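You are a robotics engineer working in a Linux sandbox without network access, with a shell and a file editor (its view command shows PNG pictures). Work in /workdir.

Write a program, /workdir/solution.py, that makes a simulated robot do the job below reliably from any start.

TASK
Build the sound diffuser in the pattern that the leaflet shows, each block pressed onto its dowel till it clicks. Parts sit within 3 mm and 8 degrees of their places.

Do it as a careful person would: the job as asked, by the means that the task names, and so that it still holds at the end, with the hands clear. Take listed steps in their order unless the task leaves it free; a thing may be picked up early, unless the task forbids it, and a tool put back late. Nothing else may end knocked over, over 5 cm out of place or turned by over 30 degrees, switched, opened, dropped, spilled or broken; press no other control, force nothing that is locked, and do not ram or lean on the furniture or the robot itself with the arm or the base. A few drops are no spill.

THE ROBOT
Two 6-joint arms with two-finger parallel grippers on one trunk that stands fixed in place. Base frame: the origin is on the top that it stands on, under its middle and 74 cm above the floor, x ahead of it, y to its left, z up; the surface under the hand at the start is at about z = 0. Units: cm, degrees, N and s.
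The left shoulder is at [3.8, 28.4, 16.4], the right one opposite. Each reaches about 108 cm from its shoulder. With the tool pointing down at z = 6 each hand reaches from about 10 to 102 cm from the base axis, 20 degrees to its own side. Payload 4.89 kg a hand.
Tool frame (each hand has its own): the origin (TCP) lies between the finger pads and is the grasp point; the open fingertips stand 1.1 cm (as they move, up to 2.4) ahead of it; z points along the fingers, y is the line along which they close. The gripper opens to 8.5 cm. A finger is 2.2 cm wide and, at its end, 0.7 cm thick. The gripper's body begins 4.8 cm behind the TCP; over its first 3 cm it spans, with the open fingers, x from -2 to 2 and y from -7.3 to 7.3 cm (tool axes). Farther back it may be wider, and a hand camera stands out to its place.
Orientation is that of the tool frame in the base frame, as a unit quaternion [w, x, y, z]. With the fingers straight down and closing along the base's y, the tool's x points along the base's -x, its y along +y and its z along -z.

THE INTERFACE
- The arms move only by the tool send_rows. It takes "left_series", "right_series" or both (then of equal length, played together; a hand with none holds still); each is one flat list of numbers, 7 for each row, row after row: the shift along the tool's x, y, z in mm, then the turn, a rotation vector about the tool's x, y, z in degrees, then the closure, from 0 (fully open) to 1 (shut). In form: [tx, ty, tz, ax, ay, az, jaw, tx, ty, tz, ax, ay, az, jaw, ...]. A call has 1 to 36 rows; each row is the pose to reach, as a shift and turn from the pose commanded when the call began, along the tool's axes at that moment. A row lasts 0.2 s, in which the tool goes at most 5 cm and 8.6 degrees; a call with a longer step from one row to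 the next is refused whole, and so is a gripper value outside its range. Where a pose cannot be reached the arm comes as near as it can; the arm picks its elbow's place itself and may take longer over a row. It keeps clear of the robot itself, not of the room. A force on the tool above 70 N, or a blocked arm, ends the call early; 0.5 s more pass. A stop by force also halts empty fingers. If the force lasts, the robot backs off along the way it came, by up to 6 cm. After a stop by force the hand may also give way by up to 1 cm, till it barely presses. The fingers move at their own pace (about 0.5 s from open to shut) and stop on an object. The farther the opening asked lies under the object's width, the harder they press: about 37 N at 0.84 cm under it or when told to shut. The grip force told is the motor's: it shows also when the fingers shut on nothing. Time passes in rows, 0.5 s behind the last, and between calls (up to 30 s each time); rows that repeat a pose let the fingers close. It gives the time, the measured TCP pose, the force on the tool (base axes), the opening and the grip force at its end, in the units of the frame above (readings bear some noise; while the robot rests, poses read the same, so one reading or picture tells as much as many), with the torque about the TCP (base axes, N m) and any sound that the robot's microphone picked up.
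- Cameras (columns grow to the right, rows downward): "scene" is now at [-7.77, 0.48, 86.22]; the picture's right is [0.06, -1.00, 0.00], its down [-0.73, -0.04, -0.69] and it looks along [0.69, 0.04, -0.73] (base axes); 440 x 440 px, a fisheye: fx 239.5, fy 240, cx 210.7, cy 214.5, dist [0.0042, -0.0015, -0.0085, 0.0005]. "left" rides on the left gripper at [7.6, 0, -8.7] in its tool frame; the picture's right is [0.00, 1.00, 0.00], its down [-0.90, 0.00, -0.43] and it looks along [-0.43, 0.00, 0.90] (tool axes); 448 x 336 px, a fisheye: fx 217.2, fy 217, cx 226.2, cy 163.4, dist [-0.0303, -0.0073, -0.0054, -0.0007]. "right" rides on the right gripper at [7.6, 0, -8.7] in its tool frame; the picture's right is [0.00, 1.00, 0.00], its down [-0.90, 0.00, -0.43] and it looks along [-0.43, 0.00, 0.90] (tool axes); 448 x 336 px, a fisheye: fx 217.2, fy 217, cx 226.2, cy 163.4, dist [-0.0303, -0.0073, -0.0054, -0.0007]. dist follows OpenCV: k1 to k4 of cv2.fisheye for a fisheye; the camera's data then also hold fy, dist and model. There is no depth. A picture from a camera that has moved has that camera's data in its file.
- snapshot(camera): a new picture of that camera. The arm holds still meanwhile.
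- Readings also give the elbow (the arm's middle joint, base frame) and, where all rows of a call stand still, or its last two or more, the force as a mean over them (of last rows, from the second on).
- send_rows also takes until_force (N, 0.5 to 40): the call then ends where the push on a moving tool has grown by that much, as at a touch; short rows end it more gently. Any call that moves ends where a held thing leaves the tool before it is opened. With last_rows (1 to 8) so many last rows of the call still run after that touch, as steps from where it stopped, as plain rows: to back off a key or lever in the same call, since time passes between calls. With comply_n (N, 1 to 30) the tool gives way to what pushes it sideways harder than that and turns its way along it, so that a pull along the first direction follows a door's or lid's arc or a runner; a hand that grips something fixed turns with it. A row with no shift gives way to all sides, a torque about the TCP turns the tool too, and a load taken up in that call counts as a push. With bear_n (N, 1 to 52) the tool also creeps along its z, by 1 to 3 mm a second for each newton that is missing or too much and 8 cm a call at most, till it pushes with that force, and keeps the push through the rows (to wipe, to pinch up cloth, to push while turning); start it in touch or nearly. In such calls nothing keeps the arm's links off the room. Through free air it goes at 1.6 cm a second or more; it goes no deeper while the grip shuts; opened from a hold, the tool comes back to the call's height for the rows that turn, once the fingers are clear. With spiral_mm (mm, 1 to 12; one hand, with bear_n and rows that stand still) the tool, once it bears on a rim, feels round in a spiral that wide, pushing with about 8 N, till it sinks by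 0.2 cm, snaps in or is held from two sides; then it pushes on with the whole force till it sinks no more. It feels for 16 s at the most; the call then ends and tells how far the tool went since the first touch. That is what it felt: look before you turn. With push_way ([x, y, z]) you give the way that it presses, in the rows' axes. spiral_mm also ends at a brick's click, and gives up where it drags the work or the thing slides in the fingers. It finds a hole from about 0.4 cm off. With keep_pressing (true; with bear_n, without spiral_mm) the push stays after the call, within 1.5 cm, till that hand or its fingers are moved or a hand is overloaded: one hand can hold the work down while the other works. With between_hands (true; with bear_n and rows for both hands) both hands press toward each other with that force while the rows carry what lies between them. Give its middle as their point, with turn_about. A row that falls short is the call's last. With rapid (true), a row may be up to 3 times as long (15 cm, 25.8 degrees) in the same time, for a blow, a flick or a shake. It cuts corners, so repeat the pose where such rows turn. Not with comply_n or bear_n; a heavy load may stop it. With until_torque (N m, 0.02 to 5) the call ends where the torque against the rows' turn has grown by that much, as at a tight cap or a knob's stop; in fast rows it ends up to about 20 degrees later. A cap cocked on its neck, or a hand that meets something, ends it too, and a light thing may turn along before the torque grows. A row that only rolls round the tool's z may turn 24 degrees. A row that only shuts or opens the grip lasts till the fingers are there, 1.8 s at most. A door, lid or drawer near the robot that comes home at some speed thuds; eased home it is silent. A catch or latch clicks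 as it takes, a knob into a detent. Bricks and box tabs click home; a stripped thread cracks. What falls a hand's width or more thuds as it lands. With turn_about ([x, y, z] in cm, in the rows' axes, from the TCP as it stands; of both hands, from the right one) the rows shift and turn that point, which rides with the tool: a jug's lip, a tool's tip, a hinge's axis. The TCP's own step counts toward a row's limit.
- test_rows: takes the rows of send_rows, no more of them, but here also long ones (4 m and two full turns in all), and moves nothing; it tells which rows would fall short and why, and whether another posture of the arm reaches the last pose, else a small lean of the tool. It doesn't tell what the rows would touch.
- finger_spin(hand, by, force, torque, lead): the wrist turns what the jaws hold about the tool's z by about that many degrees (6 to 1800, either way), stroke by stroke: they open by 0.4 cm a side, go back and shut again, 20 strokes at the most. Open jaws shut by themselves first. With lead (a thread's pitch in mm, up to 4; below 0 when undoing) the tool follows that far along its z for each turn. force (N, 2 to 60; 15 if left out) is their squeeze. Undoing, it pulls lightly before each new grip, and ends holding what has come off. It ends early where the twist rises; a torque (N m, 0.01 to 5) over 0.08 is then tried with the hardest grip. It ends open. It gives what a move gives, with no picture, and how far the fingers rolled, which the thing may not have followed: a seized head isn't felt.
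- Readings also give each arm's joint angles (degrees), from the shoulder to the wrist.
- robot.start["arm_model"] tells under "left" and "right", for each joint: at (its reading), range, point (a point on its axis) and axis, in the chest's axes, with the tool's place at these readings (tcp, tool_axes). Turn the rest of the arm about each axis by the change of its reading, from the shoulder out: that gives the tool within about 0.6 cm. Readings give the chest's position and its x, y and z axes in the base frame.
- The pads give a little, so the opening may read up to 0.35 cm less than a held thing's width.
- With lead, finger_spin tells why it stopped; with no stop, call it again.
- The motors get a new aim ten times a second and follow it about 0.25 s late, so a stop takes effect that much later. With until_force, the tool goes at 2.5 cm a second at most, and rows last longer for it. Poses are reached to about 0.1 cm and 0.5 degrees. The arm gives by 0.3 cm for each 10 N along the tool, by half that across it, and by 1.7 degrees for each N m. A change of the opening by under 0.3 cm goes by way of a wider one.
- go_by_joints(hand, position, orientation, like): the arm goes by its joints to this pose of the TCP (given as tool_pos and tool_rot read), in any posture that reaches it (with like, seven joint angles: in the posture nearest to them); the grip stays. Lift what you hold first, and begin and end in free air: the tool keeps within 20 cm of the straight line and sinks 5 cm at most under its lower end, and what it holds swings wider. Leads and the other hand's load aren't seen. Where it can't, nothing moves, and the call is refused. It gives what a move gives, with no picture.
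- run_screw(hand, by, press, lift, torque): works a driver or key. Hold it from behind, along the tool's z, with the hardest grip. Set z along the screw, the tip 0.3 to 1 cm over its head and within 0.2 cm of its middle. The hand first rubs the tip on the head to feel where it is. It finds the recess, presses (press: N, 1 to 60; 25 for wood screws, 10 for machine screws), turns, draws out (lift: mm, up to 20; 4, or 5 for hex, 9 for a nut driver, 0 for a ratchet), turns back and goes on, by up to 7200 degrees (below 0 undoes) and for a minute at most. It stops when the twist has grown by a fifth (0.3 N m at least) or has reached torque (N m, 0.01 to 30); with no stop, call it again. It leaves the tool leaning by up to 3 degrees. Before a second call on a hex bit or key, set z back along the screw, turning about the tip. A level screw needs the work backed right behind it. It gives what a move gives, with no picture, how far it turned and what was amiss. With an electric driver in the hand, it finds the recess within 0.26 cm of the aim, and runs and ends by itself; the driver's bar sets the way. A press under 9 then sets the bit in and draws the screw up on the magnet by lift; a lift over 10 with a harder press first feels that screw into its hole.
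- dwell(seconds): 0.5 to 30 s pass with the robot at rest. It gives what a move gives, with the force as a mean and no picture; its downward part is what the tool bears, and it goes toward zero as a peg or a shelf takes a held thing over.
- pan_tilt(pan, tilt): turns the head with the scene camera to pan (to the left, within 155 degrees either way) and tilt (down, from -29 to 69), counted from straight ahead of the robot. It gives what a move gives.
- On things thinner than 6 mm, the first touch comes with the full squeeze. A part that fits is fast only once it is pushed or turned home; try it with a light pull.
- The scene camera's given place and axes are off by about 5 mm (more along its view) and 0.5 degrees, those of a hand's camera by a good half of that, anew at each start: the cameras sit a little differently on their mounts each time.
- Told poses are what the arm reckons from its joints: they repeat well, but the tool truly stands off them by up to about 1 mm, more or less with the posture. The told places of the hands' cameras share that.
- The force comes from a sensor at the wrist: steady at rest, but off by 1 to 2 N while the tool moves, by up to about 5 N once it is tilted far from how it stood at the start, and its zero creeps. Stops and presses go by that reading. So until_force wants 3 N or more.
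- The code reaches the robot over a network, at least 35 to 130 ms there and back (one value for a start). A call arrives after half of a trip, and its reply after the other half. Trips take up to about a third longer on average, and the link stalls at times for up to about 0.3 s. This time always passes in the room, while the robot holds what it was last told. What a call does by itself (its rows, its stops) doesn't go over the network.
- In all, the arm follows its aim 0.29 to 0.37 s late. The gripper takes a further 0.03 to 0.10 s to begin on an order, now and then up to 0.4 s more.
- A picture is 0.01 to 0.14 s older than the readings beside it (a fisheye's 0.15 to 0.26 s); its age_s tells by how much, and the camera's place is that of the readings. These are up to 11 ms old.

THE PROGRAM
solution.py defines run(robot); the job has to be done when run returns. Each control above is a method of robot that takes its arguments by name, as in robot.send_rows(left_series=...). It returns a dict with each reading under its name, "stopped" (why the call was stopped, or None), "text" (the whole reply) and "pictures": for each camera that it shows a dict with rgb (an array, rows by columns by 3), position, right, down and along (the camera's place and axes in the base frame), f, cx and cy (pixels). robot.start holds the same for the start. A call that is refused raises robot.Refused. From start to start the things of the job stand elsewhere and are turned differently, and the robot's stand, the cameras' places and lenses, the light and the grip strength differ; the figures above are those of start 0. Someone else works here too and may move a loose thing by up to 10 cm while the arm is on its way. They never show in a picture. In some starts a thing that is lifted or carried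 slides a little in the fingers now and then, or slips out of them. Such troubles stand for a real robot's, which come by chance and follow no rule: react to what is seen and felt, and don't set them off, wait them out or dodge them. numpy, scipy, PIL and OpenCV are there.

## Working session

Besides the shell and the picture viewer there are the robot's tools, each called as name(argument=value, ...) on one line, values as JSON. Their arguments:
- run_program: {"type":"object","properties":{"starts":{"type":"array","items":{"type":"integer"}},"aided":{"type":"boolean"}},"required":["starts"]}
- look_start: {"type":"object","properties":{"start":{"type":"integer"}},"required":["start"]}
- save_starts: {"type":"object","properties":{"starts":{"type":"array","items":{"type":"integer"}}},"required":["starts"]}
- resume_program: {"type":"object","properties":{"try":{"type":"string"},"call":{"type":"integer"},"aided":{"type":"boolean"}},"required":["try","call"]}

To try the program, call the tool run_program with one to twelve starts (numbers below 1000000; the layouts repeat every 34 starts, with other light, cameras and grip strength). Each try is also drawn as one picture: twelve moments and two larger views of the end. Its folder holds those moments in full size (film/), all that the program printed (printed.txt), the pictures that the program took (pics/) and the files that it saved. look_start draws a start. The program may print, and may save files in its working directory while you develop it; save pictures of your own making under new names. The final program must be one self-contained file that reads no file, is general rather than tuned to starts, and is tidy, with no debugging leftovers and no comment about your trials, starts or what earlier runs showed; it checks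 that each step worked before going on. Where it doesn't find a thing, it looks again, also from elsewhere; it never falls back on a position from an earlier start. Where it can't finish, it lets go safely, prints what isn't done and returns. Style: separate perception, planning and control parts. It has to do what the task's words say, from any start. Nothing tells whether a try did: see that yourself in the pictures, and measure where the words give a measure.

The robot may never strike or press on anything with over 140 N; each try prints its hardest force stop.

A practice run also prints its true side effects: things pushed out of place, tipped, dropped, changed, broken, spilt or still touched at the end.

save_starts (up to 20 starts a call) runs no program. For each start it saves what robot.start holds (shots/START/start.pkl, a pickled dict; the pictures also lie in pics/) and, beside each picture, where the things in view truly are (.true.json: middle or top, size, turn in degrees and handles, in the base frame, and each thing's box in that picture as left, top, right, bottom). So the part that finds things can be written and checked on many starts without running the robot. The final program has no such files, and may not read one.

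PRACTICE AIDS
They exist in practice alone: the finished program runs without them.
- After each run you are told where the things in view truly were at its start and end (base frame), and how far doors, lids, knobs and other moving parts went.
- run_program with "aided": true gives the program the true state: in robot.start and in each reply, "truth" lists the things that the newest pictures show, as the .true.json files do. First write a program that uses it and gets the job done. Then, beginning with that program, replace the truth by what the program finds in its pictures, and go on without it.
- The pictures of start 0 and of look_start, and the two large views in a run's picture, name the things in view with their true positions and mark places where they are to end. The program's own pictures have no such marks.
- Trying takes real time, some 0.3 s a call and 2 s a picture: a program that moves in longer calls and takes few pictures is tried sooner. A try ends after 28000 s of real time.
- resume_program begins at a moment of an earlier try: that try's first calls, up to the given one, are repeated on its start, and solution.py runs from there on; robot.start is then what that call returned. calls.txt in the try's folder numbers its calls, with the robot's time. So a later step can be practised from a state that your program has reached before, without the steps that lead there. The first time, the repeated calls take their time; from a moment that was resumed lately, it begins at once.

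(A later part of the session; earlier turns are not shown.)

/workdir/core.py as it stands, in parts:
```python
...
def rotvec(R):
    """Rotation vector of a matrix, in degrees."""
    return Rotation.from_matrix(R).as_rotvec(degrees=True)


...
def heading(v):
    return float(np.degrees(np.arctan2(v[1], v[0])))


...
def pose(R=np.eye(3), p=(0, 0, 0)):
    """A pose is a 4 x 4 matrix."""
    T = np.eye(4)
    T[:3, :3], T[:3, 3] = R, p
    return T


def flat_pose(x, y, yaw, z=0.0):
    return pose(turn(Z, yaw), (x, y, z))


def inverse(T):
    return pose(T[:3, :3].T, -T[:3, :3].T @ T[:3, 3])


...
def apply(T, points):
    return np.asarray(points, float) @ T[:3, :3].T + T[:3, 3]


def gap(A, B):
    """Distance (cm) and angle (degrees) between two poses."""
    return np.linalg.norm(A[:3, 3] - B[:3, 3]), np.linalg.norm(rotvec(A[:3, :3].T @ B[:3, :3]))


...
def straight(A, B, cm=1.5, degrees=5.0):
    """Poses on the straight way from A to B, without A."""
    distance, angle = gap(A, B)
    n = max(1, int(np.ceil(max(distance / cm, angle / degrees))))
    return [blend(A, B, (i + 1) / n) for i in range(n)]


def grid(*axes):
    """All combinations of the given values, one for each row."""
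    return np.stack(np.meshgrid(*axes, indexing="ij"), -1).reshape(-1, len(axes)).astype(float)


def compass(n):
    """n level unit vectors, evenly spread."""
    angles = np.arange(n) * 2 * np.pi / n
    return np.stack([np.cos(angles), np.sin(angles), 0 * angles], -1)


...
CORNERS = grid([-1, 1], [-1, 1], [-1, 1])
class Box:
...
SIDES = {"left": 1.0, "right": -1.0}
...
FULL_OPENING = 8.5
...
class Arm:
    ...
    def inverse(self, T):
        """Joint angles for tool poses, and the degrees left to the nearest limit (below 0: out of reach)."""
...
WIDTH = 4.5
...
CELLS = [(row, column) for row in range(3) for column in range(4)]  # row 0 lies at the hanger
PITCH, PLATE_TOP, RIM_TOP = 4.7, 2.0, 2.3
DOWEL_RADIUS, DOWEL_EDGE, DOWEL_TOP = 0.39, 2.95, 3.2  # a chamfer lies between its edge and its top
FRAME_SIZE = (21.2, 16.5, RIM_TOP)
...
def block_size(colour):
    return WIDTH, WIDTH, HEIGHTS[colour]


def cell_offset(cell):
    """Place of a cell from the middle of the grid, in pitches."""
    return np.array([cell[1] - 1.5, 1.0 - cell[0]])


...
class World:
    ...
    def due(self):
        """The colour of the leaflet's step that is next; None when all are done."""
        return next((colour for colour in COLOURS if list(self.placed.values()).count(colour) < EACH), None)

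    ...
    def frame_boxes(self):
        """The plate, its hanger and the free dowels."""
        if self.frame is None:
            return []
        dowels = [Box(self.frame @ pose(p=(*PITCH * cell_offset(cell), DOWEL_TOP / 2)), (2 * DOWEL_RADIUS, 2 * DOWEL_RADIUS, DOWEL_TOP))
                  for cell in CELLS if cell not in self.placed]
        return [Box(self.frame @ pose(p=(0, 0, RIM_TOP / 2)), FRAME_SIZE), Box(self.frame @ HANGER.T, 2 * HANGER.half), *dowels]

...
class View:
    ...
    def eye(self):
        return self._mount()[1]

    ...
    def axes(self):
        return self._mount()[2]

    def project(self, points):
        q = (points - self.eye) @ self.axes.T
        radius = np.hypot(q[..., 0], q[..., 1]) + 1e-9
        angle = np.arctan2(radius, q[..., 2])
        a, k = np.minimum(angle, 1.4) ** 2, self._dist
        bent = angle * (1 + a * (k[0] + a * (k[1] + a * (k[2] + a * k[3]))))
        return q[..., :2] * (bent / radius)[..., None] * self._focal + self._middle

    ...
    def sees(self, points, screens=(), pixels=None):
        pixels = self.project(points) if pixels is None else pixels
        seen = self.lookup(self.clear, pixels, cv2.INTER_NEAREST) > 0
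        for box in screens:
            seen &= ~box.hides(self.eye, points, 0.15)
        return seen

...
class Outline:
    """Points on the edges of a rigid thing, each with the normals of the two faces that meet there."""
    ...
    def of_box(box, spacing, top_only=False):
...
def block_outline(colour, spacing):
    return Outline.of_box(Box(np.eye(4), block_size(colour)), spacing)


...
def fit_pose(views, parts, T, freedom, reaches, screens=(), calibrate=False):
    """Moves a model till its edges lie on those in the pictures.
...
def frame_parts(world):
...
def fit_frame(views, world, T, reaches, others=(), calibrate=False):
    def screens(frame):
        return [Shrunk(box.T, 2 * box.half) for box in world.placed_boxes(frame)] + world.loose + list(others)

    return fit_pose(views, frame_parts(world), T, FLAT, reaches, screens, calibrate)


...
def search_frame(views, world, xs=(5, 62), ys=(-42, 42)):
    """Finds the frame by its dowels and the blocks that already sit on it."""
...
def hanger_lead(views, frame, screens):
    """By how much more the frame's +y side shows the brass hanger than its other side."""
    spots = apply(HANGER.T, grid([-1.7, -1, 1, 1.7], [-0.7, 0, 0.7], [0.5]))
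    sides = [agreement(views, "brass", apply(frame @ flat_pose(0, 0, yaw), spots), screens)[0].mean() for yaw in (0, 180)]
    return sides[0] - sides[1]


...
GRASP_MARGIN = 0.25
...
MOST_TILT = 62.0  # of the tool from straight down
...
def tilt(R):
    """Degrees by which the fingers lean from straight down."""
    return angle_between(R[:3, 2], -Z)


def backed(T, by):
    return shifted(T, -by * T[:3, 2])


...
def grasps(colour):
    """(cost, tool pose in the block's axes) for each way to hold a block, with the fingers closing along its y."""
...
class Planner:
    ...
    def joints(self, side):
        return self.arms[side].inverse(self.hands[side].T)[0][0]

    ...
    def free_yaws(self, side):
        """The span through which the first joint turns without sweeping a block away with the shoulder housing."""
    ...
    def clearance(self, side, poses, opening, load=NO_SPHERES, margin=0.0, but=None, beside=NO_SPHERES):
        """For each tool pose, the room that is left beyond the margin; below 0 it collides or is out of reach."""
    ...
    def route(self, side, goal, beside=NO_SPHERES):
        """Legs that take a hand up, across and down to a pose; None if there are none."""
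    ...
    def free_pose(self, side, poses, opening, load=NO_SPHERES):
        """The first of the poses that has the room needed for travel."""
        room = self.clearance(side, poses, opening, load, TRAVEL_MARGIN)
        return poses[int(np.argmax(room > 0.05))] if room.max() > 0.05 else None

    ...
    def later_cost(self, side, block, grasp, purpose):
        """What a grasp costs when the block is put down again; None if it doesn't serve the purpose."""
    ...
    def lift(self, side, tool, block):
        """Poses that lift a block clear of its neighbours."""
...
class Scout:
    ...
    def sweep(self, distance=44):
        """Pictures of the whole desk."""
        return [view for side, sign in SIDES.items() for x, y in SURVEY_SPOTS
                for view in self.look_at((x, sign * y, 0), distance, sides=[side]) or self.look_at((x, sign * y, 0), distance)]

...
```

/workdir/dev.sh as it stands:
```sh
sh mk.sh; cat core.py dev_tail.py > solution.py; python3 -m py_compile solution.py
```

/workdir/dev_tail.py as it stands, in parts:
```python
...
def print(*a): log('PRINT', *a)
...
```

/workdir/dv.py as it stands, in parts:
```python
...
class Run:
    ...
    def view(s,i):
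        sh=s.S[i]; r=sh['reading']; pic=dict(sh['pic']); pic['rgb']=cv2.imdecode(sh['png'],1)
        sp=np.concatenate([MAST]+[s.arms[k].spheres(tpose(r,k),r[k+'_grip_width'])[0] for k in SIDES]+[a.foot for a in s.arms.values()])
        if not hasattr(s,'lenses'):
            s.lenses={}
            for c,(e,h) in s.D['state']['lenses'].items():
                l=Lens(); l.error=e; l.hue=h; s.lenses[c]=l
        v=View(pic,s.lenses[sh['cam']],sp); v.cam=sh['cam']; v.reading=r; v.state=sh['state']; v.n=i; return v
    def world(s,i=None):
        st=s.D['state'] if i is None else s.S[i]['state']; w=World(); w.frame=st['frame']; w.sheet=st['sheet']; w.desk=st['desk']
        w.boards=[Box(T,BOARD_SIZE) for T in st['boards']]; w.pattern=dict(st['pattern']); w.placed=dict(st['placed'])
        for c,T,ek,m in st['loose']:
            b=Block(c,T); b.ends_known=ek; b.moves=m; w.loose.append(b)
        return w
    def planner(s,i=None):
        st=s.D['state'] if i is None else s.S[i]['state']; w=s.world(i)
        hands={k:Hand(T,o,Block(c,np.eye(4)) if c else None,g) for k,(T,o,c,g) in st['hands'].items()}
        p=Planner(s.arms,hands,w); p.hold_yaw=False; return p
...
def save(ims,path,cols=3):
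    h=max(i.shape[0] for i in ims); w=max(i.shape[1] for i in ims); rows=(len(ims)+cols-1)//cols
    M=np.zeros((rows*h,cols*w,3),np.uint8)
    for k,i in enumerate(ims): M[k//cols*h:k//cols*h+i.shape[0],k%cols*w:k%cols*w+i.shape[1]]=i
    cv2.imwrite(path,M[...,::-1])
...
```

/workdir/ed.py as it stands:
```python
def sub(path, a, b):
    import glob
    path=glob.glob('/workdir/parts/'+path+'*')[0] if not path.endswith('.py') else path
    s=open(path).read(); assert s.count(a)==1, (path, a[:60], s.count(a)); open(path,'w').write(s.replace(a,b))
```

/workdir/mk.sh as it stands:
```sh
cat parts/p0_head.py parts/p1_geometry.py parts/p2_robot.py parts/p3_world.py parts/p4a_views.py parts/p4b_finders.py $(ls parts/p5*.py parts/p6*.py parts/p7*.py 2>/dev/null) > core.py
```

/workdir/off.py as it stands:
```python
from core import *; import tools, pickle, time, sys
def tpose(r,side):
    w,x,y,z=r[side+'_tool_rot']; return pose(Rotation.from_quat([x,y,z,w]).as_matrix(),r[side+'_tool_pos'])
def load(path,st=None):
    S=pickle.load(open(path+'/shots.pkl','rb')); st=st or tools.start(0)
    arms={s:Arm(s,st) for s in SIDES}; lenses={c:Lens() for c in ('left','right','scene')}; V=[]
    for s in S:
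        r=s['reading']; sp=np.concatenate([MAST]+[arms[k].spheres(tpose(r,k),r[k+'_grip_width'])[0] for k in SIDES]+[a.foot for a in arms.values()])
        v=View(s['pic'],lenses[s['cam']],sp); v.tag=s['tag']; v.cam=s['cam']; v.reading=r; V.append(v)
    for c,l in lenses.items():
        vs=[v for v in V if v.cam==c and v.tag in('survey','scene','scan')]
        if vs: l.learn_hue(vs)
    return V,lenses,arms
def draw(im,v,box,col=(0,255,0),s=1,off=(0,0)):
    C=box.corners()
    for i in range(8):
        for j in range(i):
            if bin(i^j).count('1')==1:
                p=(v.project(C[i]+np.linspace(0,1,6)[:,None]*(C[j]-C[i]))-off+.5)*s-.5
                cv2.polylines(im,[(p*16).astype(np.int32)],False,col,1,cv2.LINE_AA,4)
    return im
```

View /workdir/v/a.png

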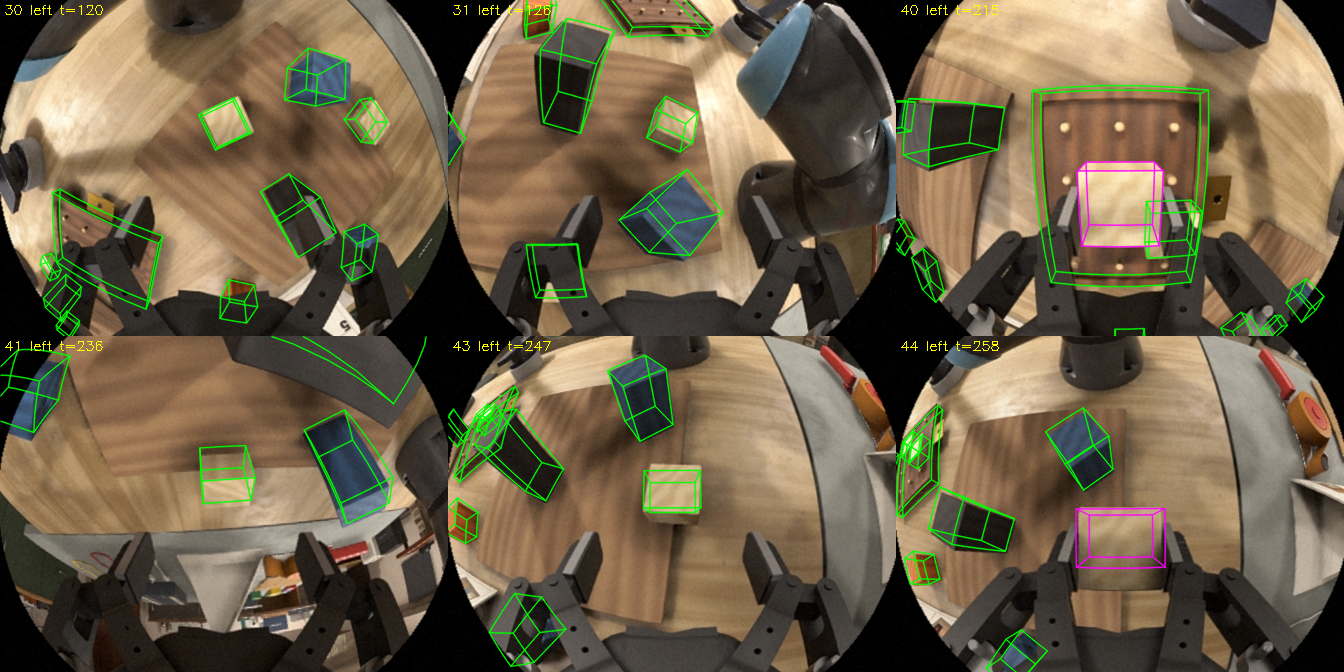

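```bash
cd /workdir && for d in runs/01[03]_start*; do s=${d#runs/}; echo -n "$s "; ./lg $s | grep survey | sed 's/.*oab//' ; done; python3 - <<'EOF'
from dv import *
R=Run('013_start0')
print(R.D['state']['lenses'])
V=[R.view(i) for i in range(8,30)]
w=R.world(30); F=w.frame; w.loose=[]
for v in V:
    f=fit_frame([v],w,F,(0.15,)); f2=fit_frame([v],w,F,(0.6,0.45,0.3,0.2,0.15)); D=inverse(F)@f2.T
    if f.count: print(v.n,v.cam,v.eye.round(),round(f.support,2),f.count,D[:2,3],round(heading(D[:,0]),1),round(f2.support,2))
ims=[]
for i in range(24,30):
    v=R.view(i); im=np.ascontiguousarray(v.rgb.astype(np.uint8)); 
    for b in w.frame_boxes(): draw(im,v,b)
    ims.append(im)
save(ims,'v/a.png',3)
EOF
```

```text
010_start0  [([0.15, -0.15, -0.08]), ([0.17, -0.1 , 0.09]), ([0., 0., 0.])] 
010_start1  [([-0.05, -0.06, 0.06]), ([0.03, 0.09, 0.38]), ([0., 0., 0.])] 
010_start3  [([-0.04, -0.13, -0.57]), ([0.05, 0.01, -0.41]), ([0., 0., 0.])] 
010_start5  [([-0.11, -0.17, -0.19]), ([-0.19, 0.47, -0.3]), ([0., 0., 0.])] 
013_start0  [([0.09, 0.75, -0.]), ([0.26, -0.15, 0.06]), ([0., 0., 0.])] 
013_start1  [([-0.03, -0.04, 0.05]), ([0.06, 0.15, 0.4]), ([0., 0., 0.])] 
013_start10  [([-0.28, -0.38, 0.03]), ([-0.13, 0.38, -0.54]), ([0., 0., 0.])] 
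013_start16  [([-0.2 , -0.17, -0.07]), ([-0.04, 0.19, 0.91]), ([0., 0., 0.])] 
013_start2  [([0.01, 0.14, -0.18]), ([0.09, 0.4 , 0.03]), ([0., 0., 0.])] 
013_start20  [([-0.36, -0.36, -0.1]), ([0.06, 0.25, -0.21]), ([0., 0., 0.])] 
013_start3  [([-0.03, -0.05, -0.54]), ([0.06, -0.05, -0.39]), ([0., 0., 0.])] 
013_start7  [([0.25, 0.34, 0.93]), ([-0. , 0.15, -0.63]), ([0., 0., 0.])] 
{'left': (array([ 0.09,  0.75, -0.  ,  0.02,  0.  ,  0.  ]), (-0.18091773986816406, -0.28143882751464844)), 'right': (array([ 0.26, -0.15,  0.06,  0.01, -0.  ,  0.  ]), (-0.17751693725585938, -0.2757134437561035)), 'scene': (array([0., 0., 0., 0., 0., 0.]), (-0.24840760231018066, -0.3062715530395508))}
8 left [59. 54. 44.] 0.57 7 [ 1.34 -1.04] 1.6 0.8
10 left [22. 54. 44.] 0.39 23 [-0.63  1.81] -3.0 0.62
11 left [22. 31. 44.] 0.49 110 [0.44 0.14] 0.3 0.49
12 left [40. 31. 44.] 0.51 41 [-0.    0.31] -0.3 0.51
14 left [44. 10. 44.] 0.48 113 [0.46 0.04] -0.9 0.6
15 left [22. 10. 44.] 0.34 119 [-0.69 -0.17] 0.1 0.99
16 right [ 58. -54.  44.] 0.7 20 [-0.06  0.27] 1.0 0.76
17 right [ 40. -54.  44.] 1.0 7 [0.22 0.34] -0.8 0.0
18 right [ 37. -54.  41.] 0.0 2 [0. 0.] 0.0 0.0
19 right [ 22. -31.  44.] 0.94 122 [0.03 0.03] 0.1 0.95
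20 right [ 40. -31.  44.] 0.87 81 [-0.05  0.06] -0.2 0.88
21 right [ 58. -31.  44.] 0.78 46 [0.04 0.16] -1.2 0.78
22 right [44. -9. 44.] 1.0 109 [-0.08  0.03] 0.0 1.0
23 right [22. -9. 44.] 0.96 138 [ 0.03 -0.1 ] 0.1 0.95
24 left [24.  1. 27.] 0.95 142 [-0.04 -0.  ] -0.2 0.95
25 left [34. 13. 21.] 0.59 134 [-0.12 -0.11] 0.4 0.61
26 left [17.  6. 26.] 0.88 141 [ 0.01 -0.08] 0.1 0.88
27 right [23.  1. 27.] 0.98 142 [0.01 0.04] 0.2 0.99
28 right [ 35. -10.  21.] 0.87 137 [-0.03  0.12] -0.0 0.91
29 right [17. -5. 25.] 0.98 136 [0.03 0.04] 0.1 0.99
```

View /workdir/v/a.png

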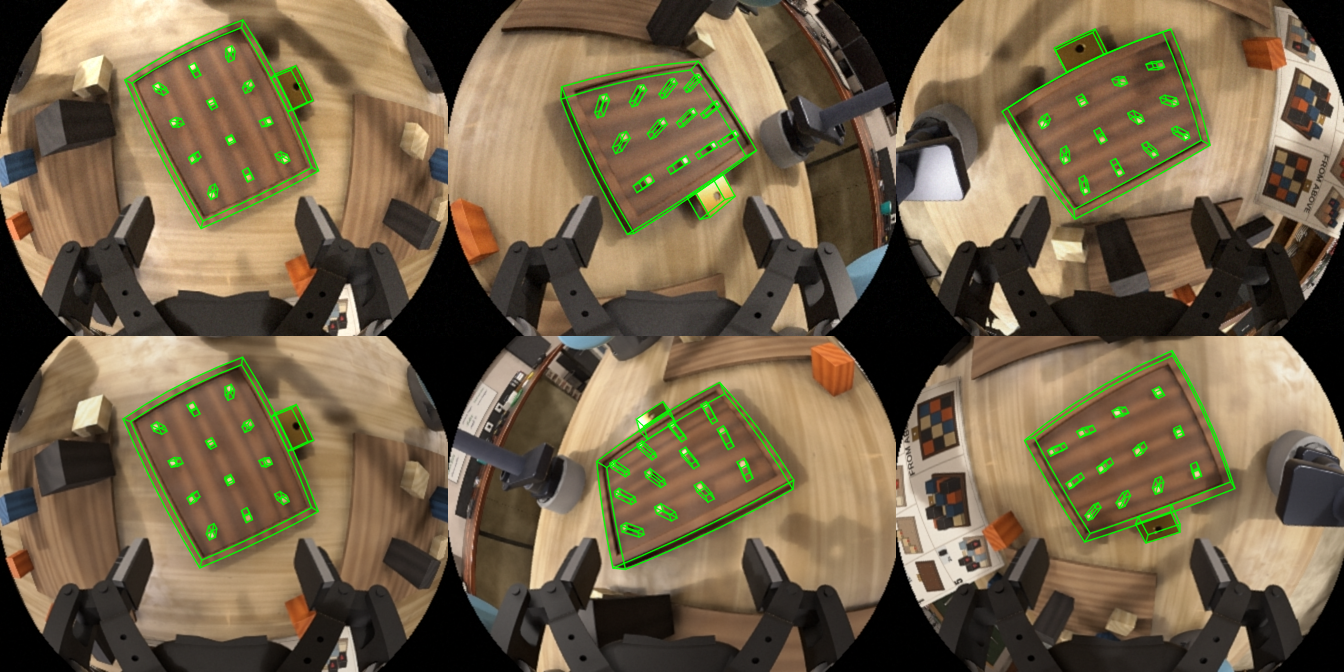

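```bash
cd /workdir && for d in runs/013_start*; do s=${d#runs/}; echo "$s $(./lg $s | grep ERR | awk '{gsub(/[][]/,""); printf "%s%s(%s,%s)%s ", $4, substr($5,1,2), $6, $7, ($10>0?"*"$10:"")}')"; done; cat > t9.py <<'EOF'
from dv import *
from scipy.optimize import least_squares
def sight_frame(view, world):
    parts=frame_parts(world)
    fits=[fit_pose([view],parts,world.frame@pose(p=s),(3,3,1.5,1.5,1.5,10),(0.6,0.45,0.3,0.2,0.15),world.loose) for s in [0*X,*(0.6*compass(6))]]
    return max(fits,key=lambda f:f.support)
MARKS=np.concatenate([[(*PITCH*cell_offset(c),DOWEL_EDGE) for c in CELLS],grid([-10.6,10.6],[-8.25,8.25],[RIM_TOP])])
def calib(views,world,sig=0.7,verbose=False):
    lenses=list({id(v.lens):v.lens for v in views}.values())
    S=[]
    for v in views:
        if v.sees(apply(world.frame,MARKS)).mean()<0.7: continue
        f=sight_frame(v,world)
        if verbose: print(v.n,v.cam,round(f.support,2),f.count,(inverse(world.frame)@f.T)[:3,3])
        if f.support>0.6:
            m=MARKS[v.sees(apply(f.T,MARKS))]; S.append((v,m,v.project(apply(f.T,m))))
    spread=np.tile([0.3,0.3,0.5,0.005,0.005,0.005],len(lenses))
    def res(x):
        for l,e in zip(lenses,(x[3:]*spread).reshape(-1,6)): l.error=e
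        F=world.frame@flat_pose(*x[:3])
        return np.concatenate([(v.project(apply(F,m))-p).ravel()/sig for v,m,p in S]+[x[3:]])
    r=least_squares(res,np.zeros(3+len(spread)),loss='soft_l1'); e=res(r.x)
    if verbose: print([round(float(np.sqrt(np.mean((v.project(apply(world.frame@flat_pose(*r.x[:3]),m))-p)**2))),2) for v,m,p in S])
    return world.frame@flat_pose(*r.x[:3]),len(S),np.sqrt(np.mean(e[:-len(spread)]**2))*sig
if __name__=='__main__':
  for name in sys.argv[1:]:
    R=Run(name); n=[i for i,s in enumerate(R.S) if s['state']['pattern']][0]
    V=[R.view(i) for i in range(8,n)]; w=R.world(n-1); w.loose=[]
    old={k:R.lenses[k].error.copy() for k in SIDES}
    for l in R.lenses.values(): l.error=np.zeros(6)
    t=time.time(); F,k,rms=calib(V,w,verbose=len(sys.argv)==2)
    f=lambda e:np.concatenate([e[:3],np.degrees(e[3:])])
    print(name,k,round(rms,2),F[:2,3],round(time.time()-t,1))
    for k in SIDES: print('   ',f(R.lenses[k].error),' old',f(old[k]))
EOF
python3 t9.py 013_start0; python3 t9.py 009_start0 010_start0 010_start1 013_start1 010_start3 013_start3 013_start7 013_start16 010_start5
```

```text
013_start0 rcr(-0.08,-0.02) lcr(-0.25,-0.05)*1 
013_start1 lcr(-0.05,-0.04) rcr(-0.06,0.03) lcr(-0.04,0.03) ror(-0.04,-0.05) lor(-0.05,-0.01) 
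013_start10 rcr(-0.06,-0.02) rcr(-0.08,-0.06) rcr(-0.04,0.02) lor(-0.04,0.01) ror(-0.13,-0.05)*1 ror(-0.12,-0.1)*1 rbl(-0.1,-0.08) lbl(-0.11,0.03)*1 lbl(-0.04,0.01) rbl(-0.28,-0.08)*1 lbl(-0.04,0.01)*1 rbl(-0.26,-0.07)*1 
013_start16 rcr(-0.04,-0.02) lcr(-0.03,0.02)*1 rcr(0.,-0.) ror(0.03,0.01)*1 ror(-0.07,-0.02) ror(-0.12,0.) lbl(0.01,0.05)*1 rbl(-0.1,-0.04) lbl(-0.07,-0.02) lbl(-0.03,0.04)*1 lbl(-0.09,-0.01) rbl(-0.07,-0.03)*1 
013_start2 lcr(-0.07,0.03) lcr(-0.08,-0.)*1 rcr(-0.11,-0.06) lor(-0.05,0.05) ror(-0.16,0.07)*1 
013_start20 rcr(-0.12,0.03)*1 lcr(-0.05,-0.03) rcr(-0.08,0.03) lor(-0.01,-0.04) ror(-0.05,0.04)*1 ror(-0.16,0.04) rbl(-0.14,0.05) lbl(0.,-0.01) rbl(-0.12,-0.) rbl(-0.07,-0.05)*1 rbl(-0.12,0.03)*1 lbl(-0.08,-0.05)*1 
013_start3 lcr(-0.03,-0.07) lcr(-0.03,-0.01) lcr(-0.04,-0.) lor(-0.03,-0.07) lor(-0.11,-0.03) ror(0.02,-0.09)*1 lbl(-0.09,-0.)*1 lbl(-0.03,-0.04) rbl(-0.1,0.01) rbl(-0.12,0.04)*1 rbl(-0.06,0.03) 
013_start7 lcr(0.,-0.01) rcr(-0.11,-0.01)*1 lcr(-0.04,0.02) ror(-0.02,0.01) ror(-0.12,-0.)*1 lor(-0.05,0.03) lbl(-0.05,-0.01)*1 lbl(-0.05,-0.03) 
11 left 0.88 108 [-0.66 -0.85 -0.1 ]
14 left 0.99 103 [-0.82 -0.55 -0.1 ]
15 left 0.99 119 [-0.58 -0.61 -0.15]
19 right 0.97 122 [0.07 0.12 0.09]
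22 right 0.98 112 [-0.26  0.14 -0.25]
23 right 0.96 138 [ 0.02 -0.15  0.19]
24 left 0.99 140 [-0.56 -0.42 -0.04]
25 left 0.97 135 [-0.41 -0.61 -0.03]
26 left 0.99 123 [-0.47 -0.19 -0.13]
27 right 0.98 141 [-0.2  -0.57 -0.03]
28 right 0.94 137 [-0.67 -0.45  0.1 ]
29 right 0.99 136 [ 0.01 -0.1   0.13]
[0.36, 0.27, 0.16, 0.24, 0.4, 0.33, 0.22, 0.62, 0.34, 0.43, 0.45, 0.5]
013_start0 12 0.38 [22.75  0.22] 0.5
    [ 0.13 -0.1  -0.05 -0.54  0.07  0.07]  old [ 0.09  0.75 -0.    1.42  0.24  0.27]
    [ 0.2  -0.14  0.05  0.35  0.02  0.08]  old [ 0.26 -0.15  0.06  0.3  -0.06  0.08]
009_start0 13 0.39 [22.76  0.24] 0.5
    [ 0.11 -0.11 -0.1  -0.63  0.08  0.11]  old [ 0.14 -0.13 -0.06 -0.63  0.06  0.11]
    [ 0.08 -0.15  0.03  0.27  0.34  0.18]  old [ 0.16 -0.13  0.08  0.31  0.2   0.06]
010_start0 13 0.44 [22.76  0.23] 0.5
    [ 0.1  -0.13 -0.1  -0.63  0.11  0.11]  old [ 0.15 -0.15 -0.08 -0.64  0.04  0.11]
    [ 0.1  -0.11  0.04  0.33  0.31  0.12]  old [ 0.17 -0.1   0.09  0.35  0.17  0.03]
010_start1 13 0.41 [24.66 -8.64] 0.5
    [-0.08  0.02  0.03 -0.26  0.04 -0.26]  old [-0.05 -0.06  0.06 -0.37 -0.03 -0.24]
    [ 0.    0.08  0.35  0.27  0.17 -0.43]  old [ 0.03  0.09  0.38  0.28  0.12 -0.39]
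013_start1 11 0.42 [24.66 -8.65] 0.4
    [-0.06  0.01  0.02 -0.29 -0.02 -0.2 ]  old [-0.03 -0.04  0.05 -0.34 -0.07 -0.21]
    [ 0.03  0.08  0.38  0.28  0.09 -0.36]  old [ 0.06  0.15  0.4   0.42  0.07 -0.35]
010_start3 15 0.34 [31.69 -2.09] 0.6
    [ 0.04 -0.15 -0.49 -0.17  0.22  0.03]  old [-0.04 -0.13 -0.57 -0.19  0.33 -0.  ]
    [ 0.05 -0.03 -0.39 -0.02  0.15 -0.06]  old [ 0.05  0.01 -0.41  0.05  0.14 -0.01]
013_start3 15 0.35 [31.7  -2.08] 0.6
    [ 0.04 -0.1  -0.48 -0.09  0.26  0.03]  old [-0.03 -0.05 -0.54 -0.05  0.35 -0.  ]
    [ 0.05 -0.03 -0.37 -0.06  0.15  0.06]  old [ 0.06 -0.05 -0.39 -0.06  0.13  0.07]
013_start7 13 0.5 [37.68 -3.88] 0.5
    [ 0.23  0.38  0.83 -0.33  0.33 -0.43]  old [ 0.25  0.34  0.93 -0.29  0.24 -0.44]
    [-0.07  0.12 -0.62 -0.26  0.17 -0.32]  old [-0.    0.15 -0.63 -0.17  0.08 -0.23]
013_start16 13 0.4 [36.06 -6.58] 0.5
    [-0.13 -0.14  0.   -0.03  0.07  0.01]  old [-0.2  -0.17 -0.07 -0.12  0.16  0.05]
    [-0.03  0.19  0.87 -0.16  0.48 -0.14]  old [-0.04  0.19  0.91 -0.13  0.45 -0.14]
010_start5 12 0.62 [36.55 -4.54] 0.5
    [-0.31 -0.22 -0.24 -0.29  0.26  0.02]  old [-0.11 -0.17 -0.19 -0.25  0.1  -0.02]
    [-0.28  0.34 -0.26 -0.2   0.51  0.15]  old [-0.19  0.47 -0.3  -0.02  0.37  0.02]
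```

```bash
cd /workdir && python3 - <<'EOF'
from ed import sub
sub('p4a', '''def fit_pose(views, parts, T, freedom, reaches, screens=(), calibrate=False):
    """Moves a model till its edges lie on those in the pictures.

    parts lists (outline, colour); freedom says how far the pose may stray along (cm) and about (degrees) its own
    axes; screens is a list of boxes or gives one for a pose. With calibrate, the cameras' mounts are fitted too.
    """
    lenses = list({id(view.lens): view.lens for view in views}.values()) if calibrate else []
    spread = np.concatenate([freedom[:3], np.radians(freedom[3:])] + [[0.3] * 3 + [0.006] * 3] * len(lenses))
''', '''def fit_pose(views, parts, T, freedom, reaches, screens=()):
    """Moves a model till its edges lie on those in the pictures.

    parts lists (outline, colour); freedom says how far the pose may stray along (cm) and about (degrees) its own
    axes; screens is a list of boxes or gives one for a pose.
    """
    spread = np.concatenate([freedom[:3], np.radians(freedom[3:])])
''')
sub('p4a', '''                J = np.zeros((len(points), len(spread)))
                J[:, :3], J[:, 3:6] = across @ T[:3, :3], np.cross(points - T[:3, 3], across) @ T[:3, :3]
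                if calibrate:
                    k = 6 + 6 * lenses.index(view.lens)
                    J[:, k:k + 3], J[:, k + 3:k + 6] = -across @ view.axes.T, -np.cross(points - view.eye, across) @ view.axes.T
                rows.append(np.column_stack([J, offset, trust, pixel]))
''', '''                levers = np.cross(points - T[:3, 3], across)
                rows.append(np.column_stack([across @ T[:3, :3], levers @ T[:3, :3], offset, trust, pixel]))
''')
sub('p4a', '''np.radians(rotvec(D[:3, :3]))] + [lens.error for lens in lenses])
        step = np.zeros(len(spread))''', '''np.radians(rotvec(D[:3, :3]))])
        step = np.zeros(6)''')
sub('p4a', '''        T = T @ pose(Rotation.from_rotvec(step[3:6]).as_matrix(), step[:3])
        for k, lens in enumerate(lenses):
            lens.error = lens.error + step[6 + 6 * k:12 + 6 * k]
''', '''        T = T @ pose(Rotation.from_rotvec(step[3:]).as_matrix(), step[:3])
''')
sub('p4a', '''def block_outline(colour, spacing):
    return Outline.of_box(Box(np.eye(4), block_size(colour)), spacing)''', '''def block_outline(colour, spacing):
    return Outline.of_box(Box(np.eye(4), np.subtract(block_size(colour), 2 * EDGE_INSET)), spacing)''')
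sub('p3', "EACH = 3 ", "EDGE_INSET = 0.018  # a block's edges show this far inside its nominal size\nEACH = 3 ")
sub('p4b', "def fit_frame(views, world, T, reaches, others=(), calibrate=False):", "def fit_frame(views, world, T, reaches, others=()):")
sub('p4b', "reaches, screens, calibrate)\n", '''reaches, screens)


def calibrate_lenses(views, world):
    """Finds how the cameras sit from pictures of the bare frame; gives the frame's pose, or None if they disagree."""
    marks = np.concatenate([[(*PITCH * cell_offset(cell), DOWEL_EDGE) for cell in CELLS],
                            CORNERS[1::2] * FRAME_SIZE * (0.5, 0.5, 1)])
    sightings = []
    for view in views:
        if view.sees(apply(world.frame, marks)).mean() > 0.7:
            fit = max((fit_pose([view], frame_parts(world), world.frame @ pose(p=start), (3, 3, 1.5, 1.5, 1.5, 10),
                                (0.6, 0.45, 0.3, 0.2, 0.15)) for start in (0 * X, *0.6 * compass(6))), key=lambda fit: fit.support)
            seen = marks[view.sees(apply(fit.T, marks))]
            if fit.support > 0.6:
                sightings.append((view, seen, view.project(apply(fit.T, seen))))
    lenses = list(dict.fromkeys(view.lens for view in views))
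    if any(sum(view.lens is lens for view, _, _ in sightings) < 2 for lens in lenses):
        return None

    def misfits(unknowns):
        for lens, error in zip(lenses, unknowns[3:].reshape(-1, 6)):
            lens.error = error * MOUNT_SPREAD
        frame = world.frame @ flat_pose(*unknowns[:3])
        pixels = [(view.project(apply(frame, seen)) - found).ravel() for view, seen, found in sightings]
        return np.concatenate([np.concatenate(pixels) / 0.7, unknowns[3:]])

    best = least_squares(misfits, np.zeros(3 + 6 * len(lenses)), loss="soft_l1").x
    if np.sqrt(np.mean(misfits(best) ** 2)) < 1.5:
        return world.frame @ flat_pose(*best[:3])
    misfits(0 * best)
    return None
''')
sub('p4b', "LOOSE = (3, 3, 2, 25, 25, 25)\n", "LOOSE = (3, 3, 2, 25, 25, 25)\nMOUNT_SPREAD = np.array([0.3, 0.3, 0.5, 0.005, 0.005, 0.005])  # how far a hand camera may sit off its told place\n")
sub('p0', "from scipy.spatial", "from scipy.optimize import least_squares\nfrom scipy.spatial")
sub('p7', '''            latest = search_frame(close[-2:] or views, world)
            moved = latest.support > 0.2 and gap(latest.T, world.frame)[0] > 1.5
            if moved:
                world.frame, views = latest.T, self.sweep()
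                continue
            fit = fit_frame(views + close, world, world.frame, (0.6, 0.5, 0.4, 0.3, 0.2, 0.15, 0.15), calibrate=True)
            if fit.support > 0.55:
                world.frame = fit.T
                if hanger_lead(views + close, fit.T, world.loose) < 0:
                    world.frame = fit.T @ flat_pose(0, 0, 180)
                return views + close
            for lens in self.body.lenses.values():
                lens.error = np.zeros(6)
            views = self.sweep()
''', '''            latest = search_frame(close[-2:] or views, world)
            moved = latest.support > 0.2 and gap(latest.T, world.frame)[0] > 1.5
            frame = None if moved else calibrate_lenses(views + close, world)
            if frame is not None:
                world.frame = frame @ flat_pose(0, 0, 0 if hanger_lead(views + close, frame, world.loose) > 0 else 180)
                return views + close
            views = self.sweep()
''')
sub('p4b', '''            rivals = [fit for fit in fits if fit.support > best.support + lead and fit.count > 0.5 * best.count]
''', '''            rivals = [fit for fit in fits if fit.support > best.support + lead and fit.count > 0.7 * best.count
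                      and gap(fit.T, T)[0] < 2.2]
''')
EOF
sh dev.sh; cat > why.py <<'EOF'
from dv import *
import collections
def why(p,b,purpose):
    C=collections.Counter()
    for side in SIDES:
        print(side,'yaws',p.free_yaws(side),p.joints(side).round())
        for cost,g in grasps(b.colour):
            for spin in (0,90,180,270):
                T=b.T@flat_pose(0,0,spin)@g
                if tilt(T)>MOST_TILT: continue
                if p.later_cost(side,b,g,purpose) is None: C[side,'later']+=1; continue
                q,sp=p.arms[side].inverse(T)
                if sp[0]<1.5: C[side,'reach']+=1; continue
                c=p.clearance(side,T,WIDTH,but=b)[0]
                if c==-9: C[side,'yaw']+=1; continue
                if c<=GRASP_MARGIN: C[side,'shut',round(max(c,-3))]+=1; continue
                ops=[o for o in (7.4,6.4,5.6) if p.clearance(side,T,o,but=b)[0]>GRASP_MARGIN]
                if not ops: C[side,'open']+=1; continue
                ready=p.free_pose(side,[backed(T,by) for by in (7,10,13,17)],FULL_OPENING)
                if ready is None: C[side,'ready']+=1; continue
                if p.clearance(side,straight(ready,T),ops[-1],but=b).min()<=GRASP_MARGIN: C[side,'approach']+=1; continue
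                if not p.lift(side,T,b): C[side,'lift']+=1; continue
                if not p.route(side,ready): C[side,'route']+=1; continue
                C[side,'OK']+=1
    print(sorted(C.items(),key=str))
if __name__=='__main__':
    R=Run(sys.argv[1]); p=R.planner(None if sys.argv[2]=='-' else int(sys.argv[2]))
    print(p.world.desk, p.world.sheet[:3,3])
    for b in p.world.loose:
        if b.colour==p.world.due(): print(b.colour,b.centre,b.T[:3,2],b.ends_known); why(p,b,'shift')
EOF
python3 why.py 013_start1 -; python3 why.py 013_start2 -; python3 why.py 013_start7 -
```

```text
(np.float64(-68.5), np.float64(48.5)) [ 52.8 -10.5   0. ]
orange [ 14.42 -45.92   0.24] [0.47 0.89 0.  ] False
left yaws (np.float64(-126.0), np.float64(126.0)) [-14.  -5.  60.  55.  90.   1.]
right yaws (np.float64(-126.0), np.float64(126.0)) [-15.  -5.  60.  55.  90.   0.]
[(('left', 'reach'), 32), (('left', 'shut', -3), 36), (('right', 'reach'), 54), (('right', 'shut', -3), 8), (('right', 'yaw'), 6)]
(np.float64(-69.0), np.float64(48.0)) [ 52.  -11.3   0. ]
orange [ 14.57 -56.38   2.25] [0.67 0.74 0.  ] False
left yaws (np.float64(-126.0), np.float64(126.0)) [-15.  -5.  59.  55.  90.   0.]
right yaws (np.float64(-126.0), np.float64(126.0)) [-15.  -5.  60.  55.  90.   0.]
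[(('left', 'reach'), 44), (('left', 'shut', -1), 8), (('left', 'shut', -2), 8), (('left', 'shut', -3), 8), (('right', 'reach'), 48), (('right', 'shut', -1), 1), (('right', 'shut', -2), 3), (('right', 'shut', -3), 8), (('right', 'yaw'), 8)]
(np.float64(-63.5), np.float64(53.5)) [56.1  1.5  0. ]
blue [ 56.43 -22.22   2.6 ] [ 0.82 -0.56 -0.14] True
left yaws (np.float64(-126.0), np.float64(126.0)) [-15.  -5.  60.  55.  90.  -1.]
right yaws (np.float64(-126.0), np.float64(126.0)) [-15.  -5.  60.  55.  90.   0.]
[(('left', 'reach'), 26), (('left', 'shut', -1), 8), (('left', 'shut', -2), 2), (('left', 'shut', -3), 8), (('left', 'shut', 0), 16), (('right', 'open'), 3), (('right', 'shut', -1), 21), (('right', 'shut', -2), 7), (('right', 'shut', 0), 29)]
```

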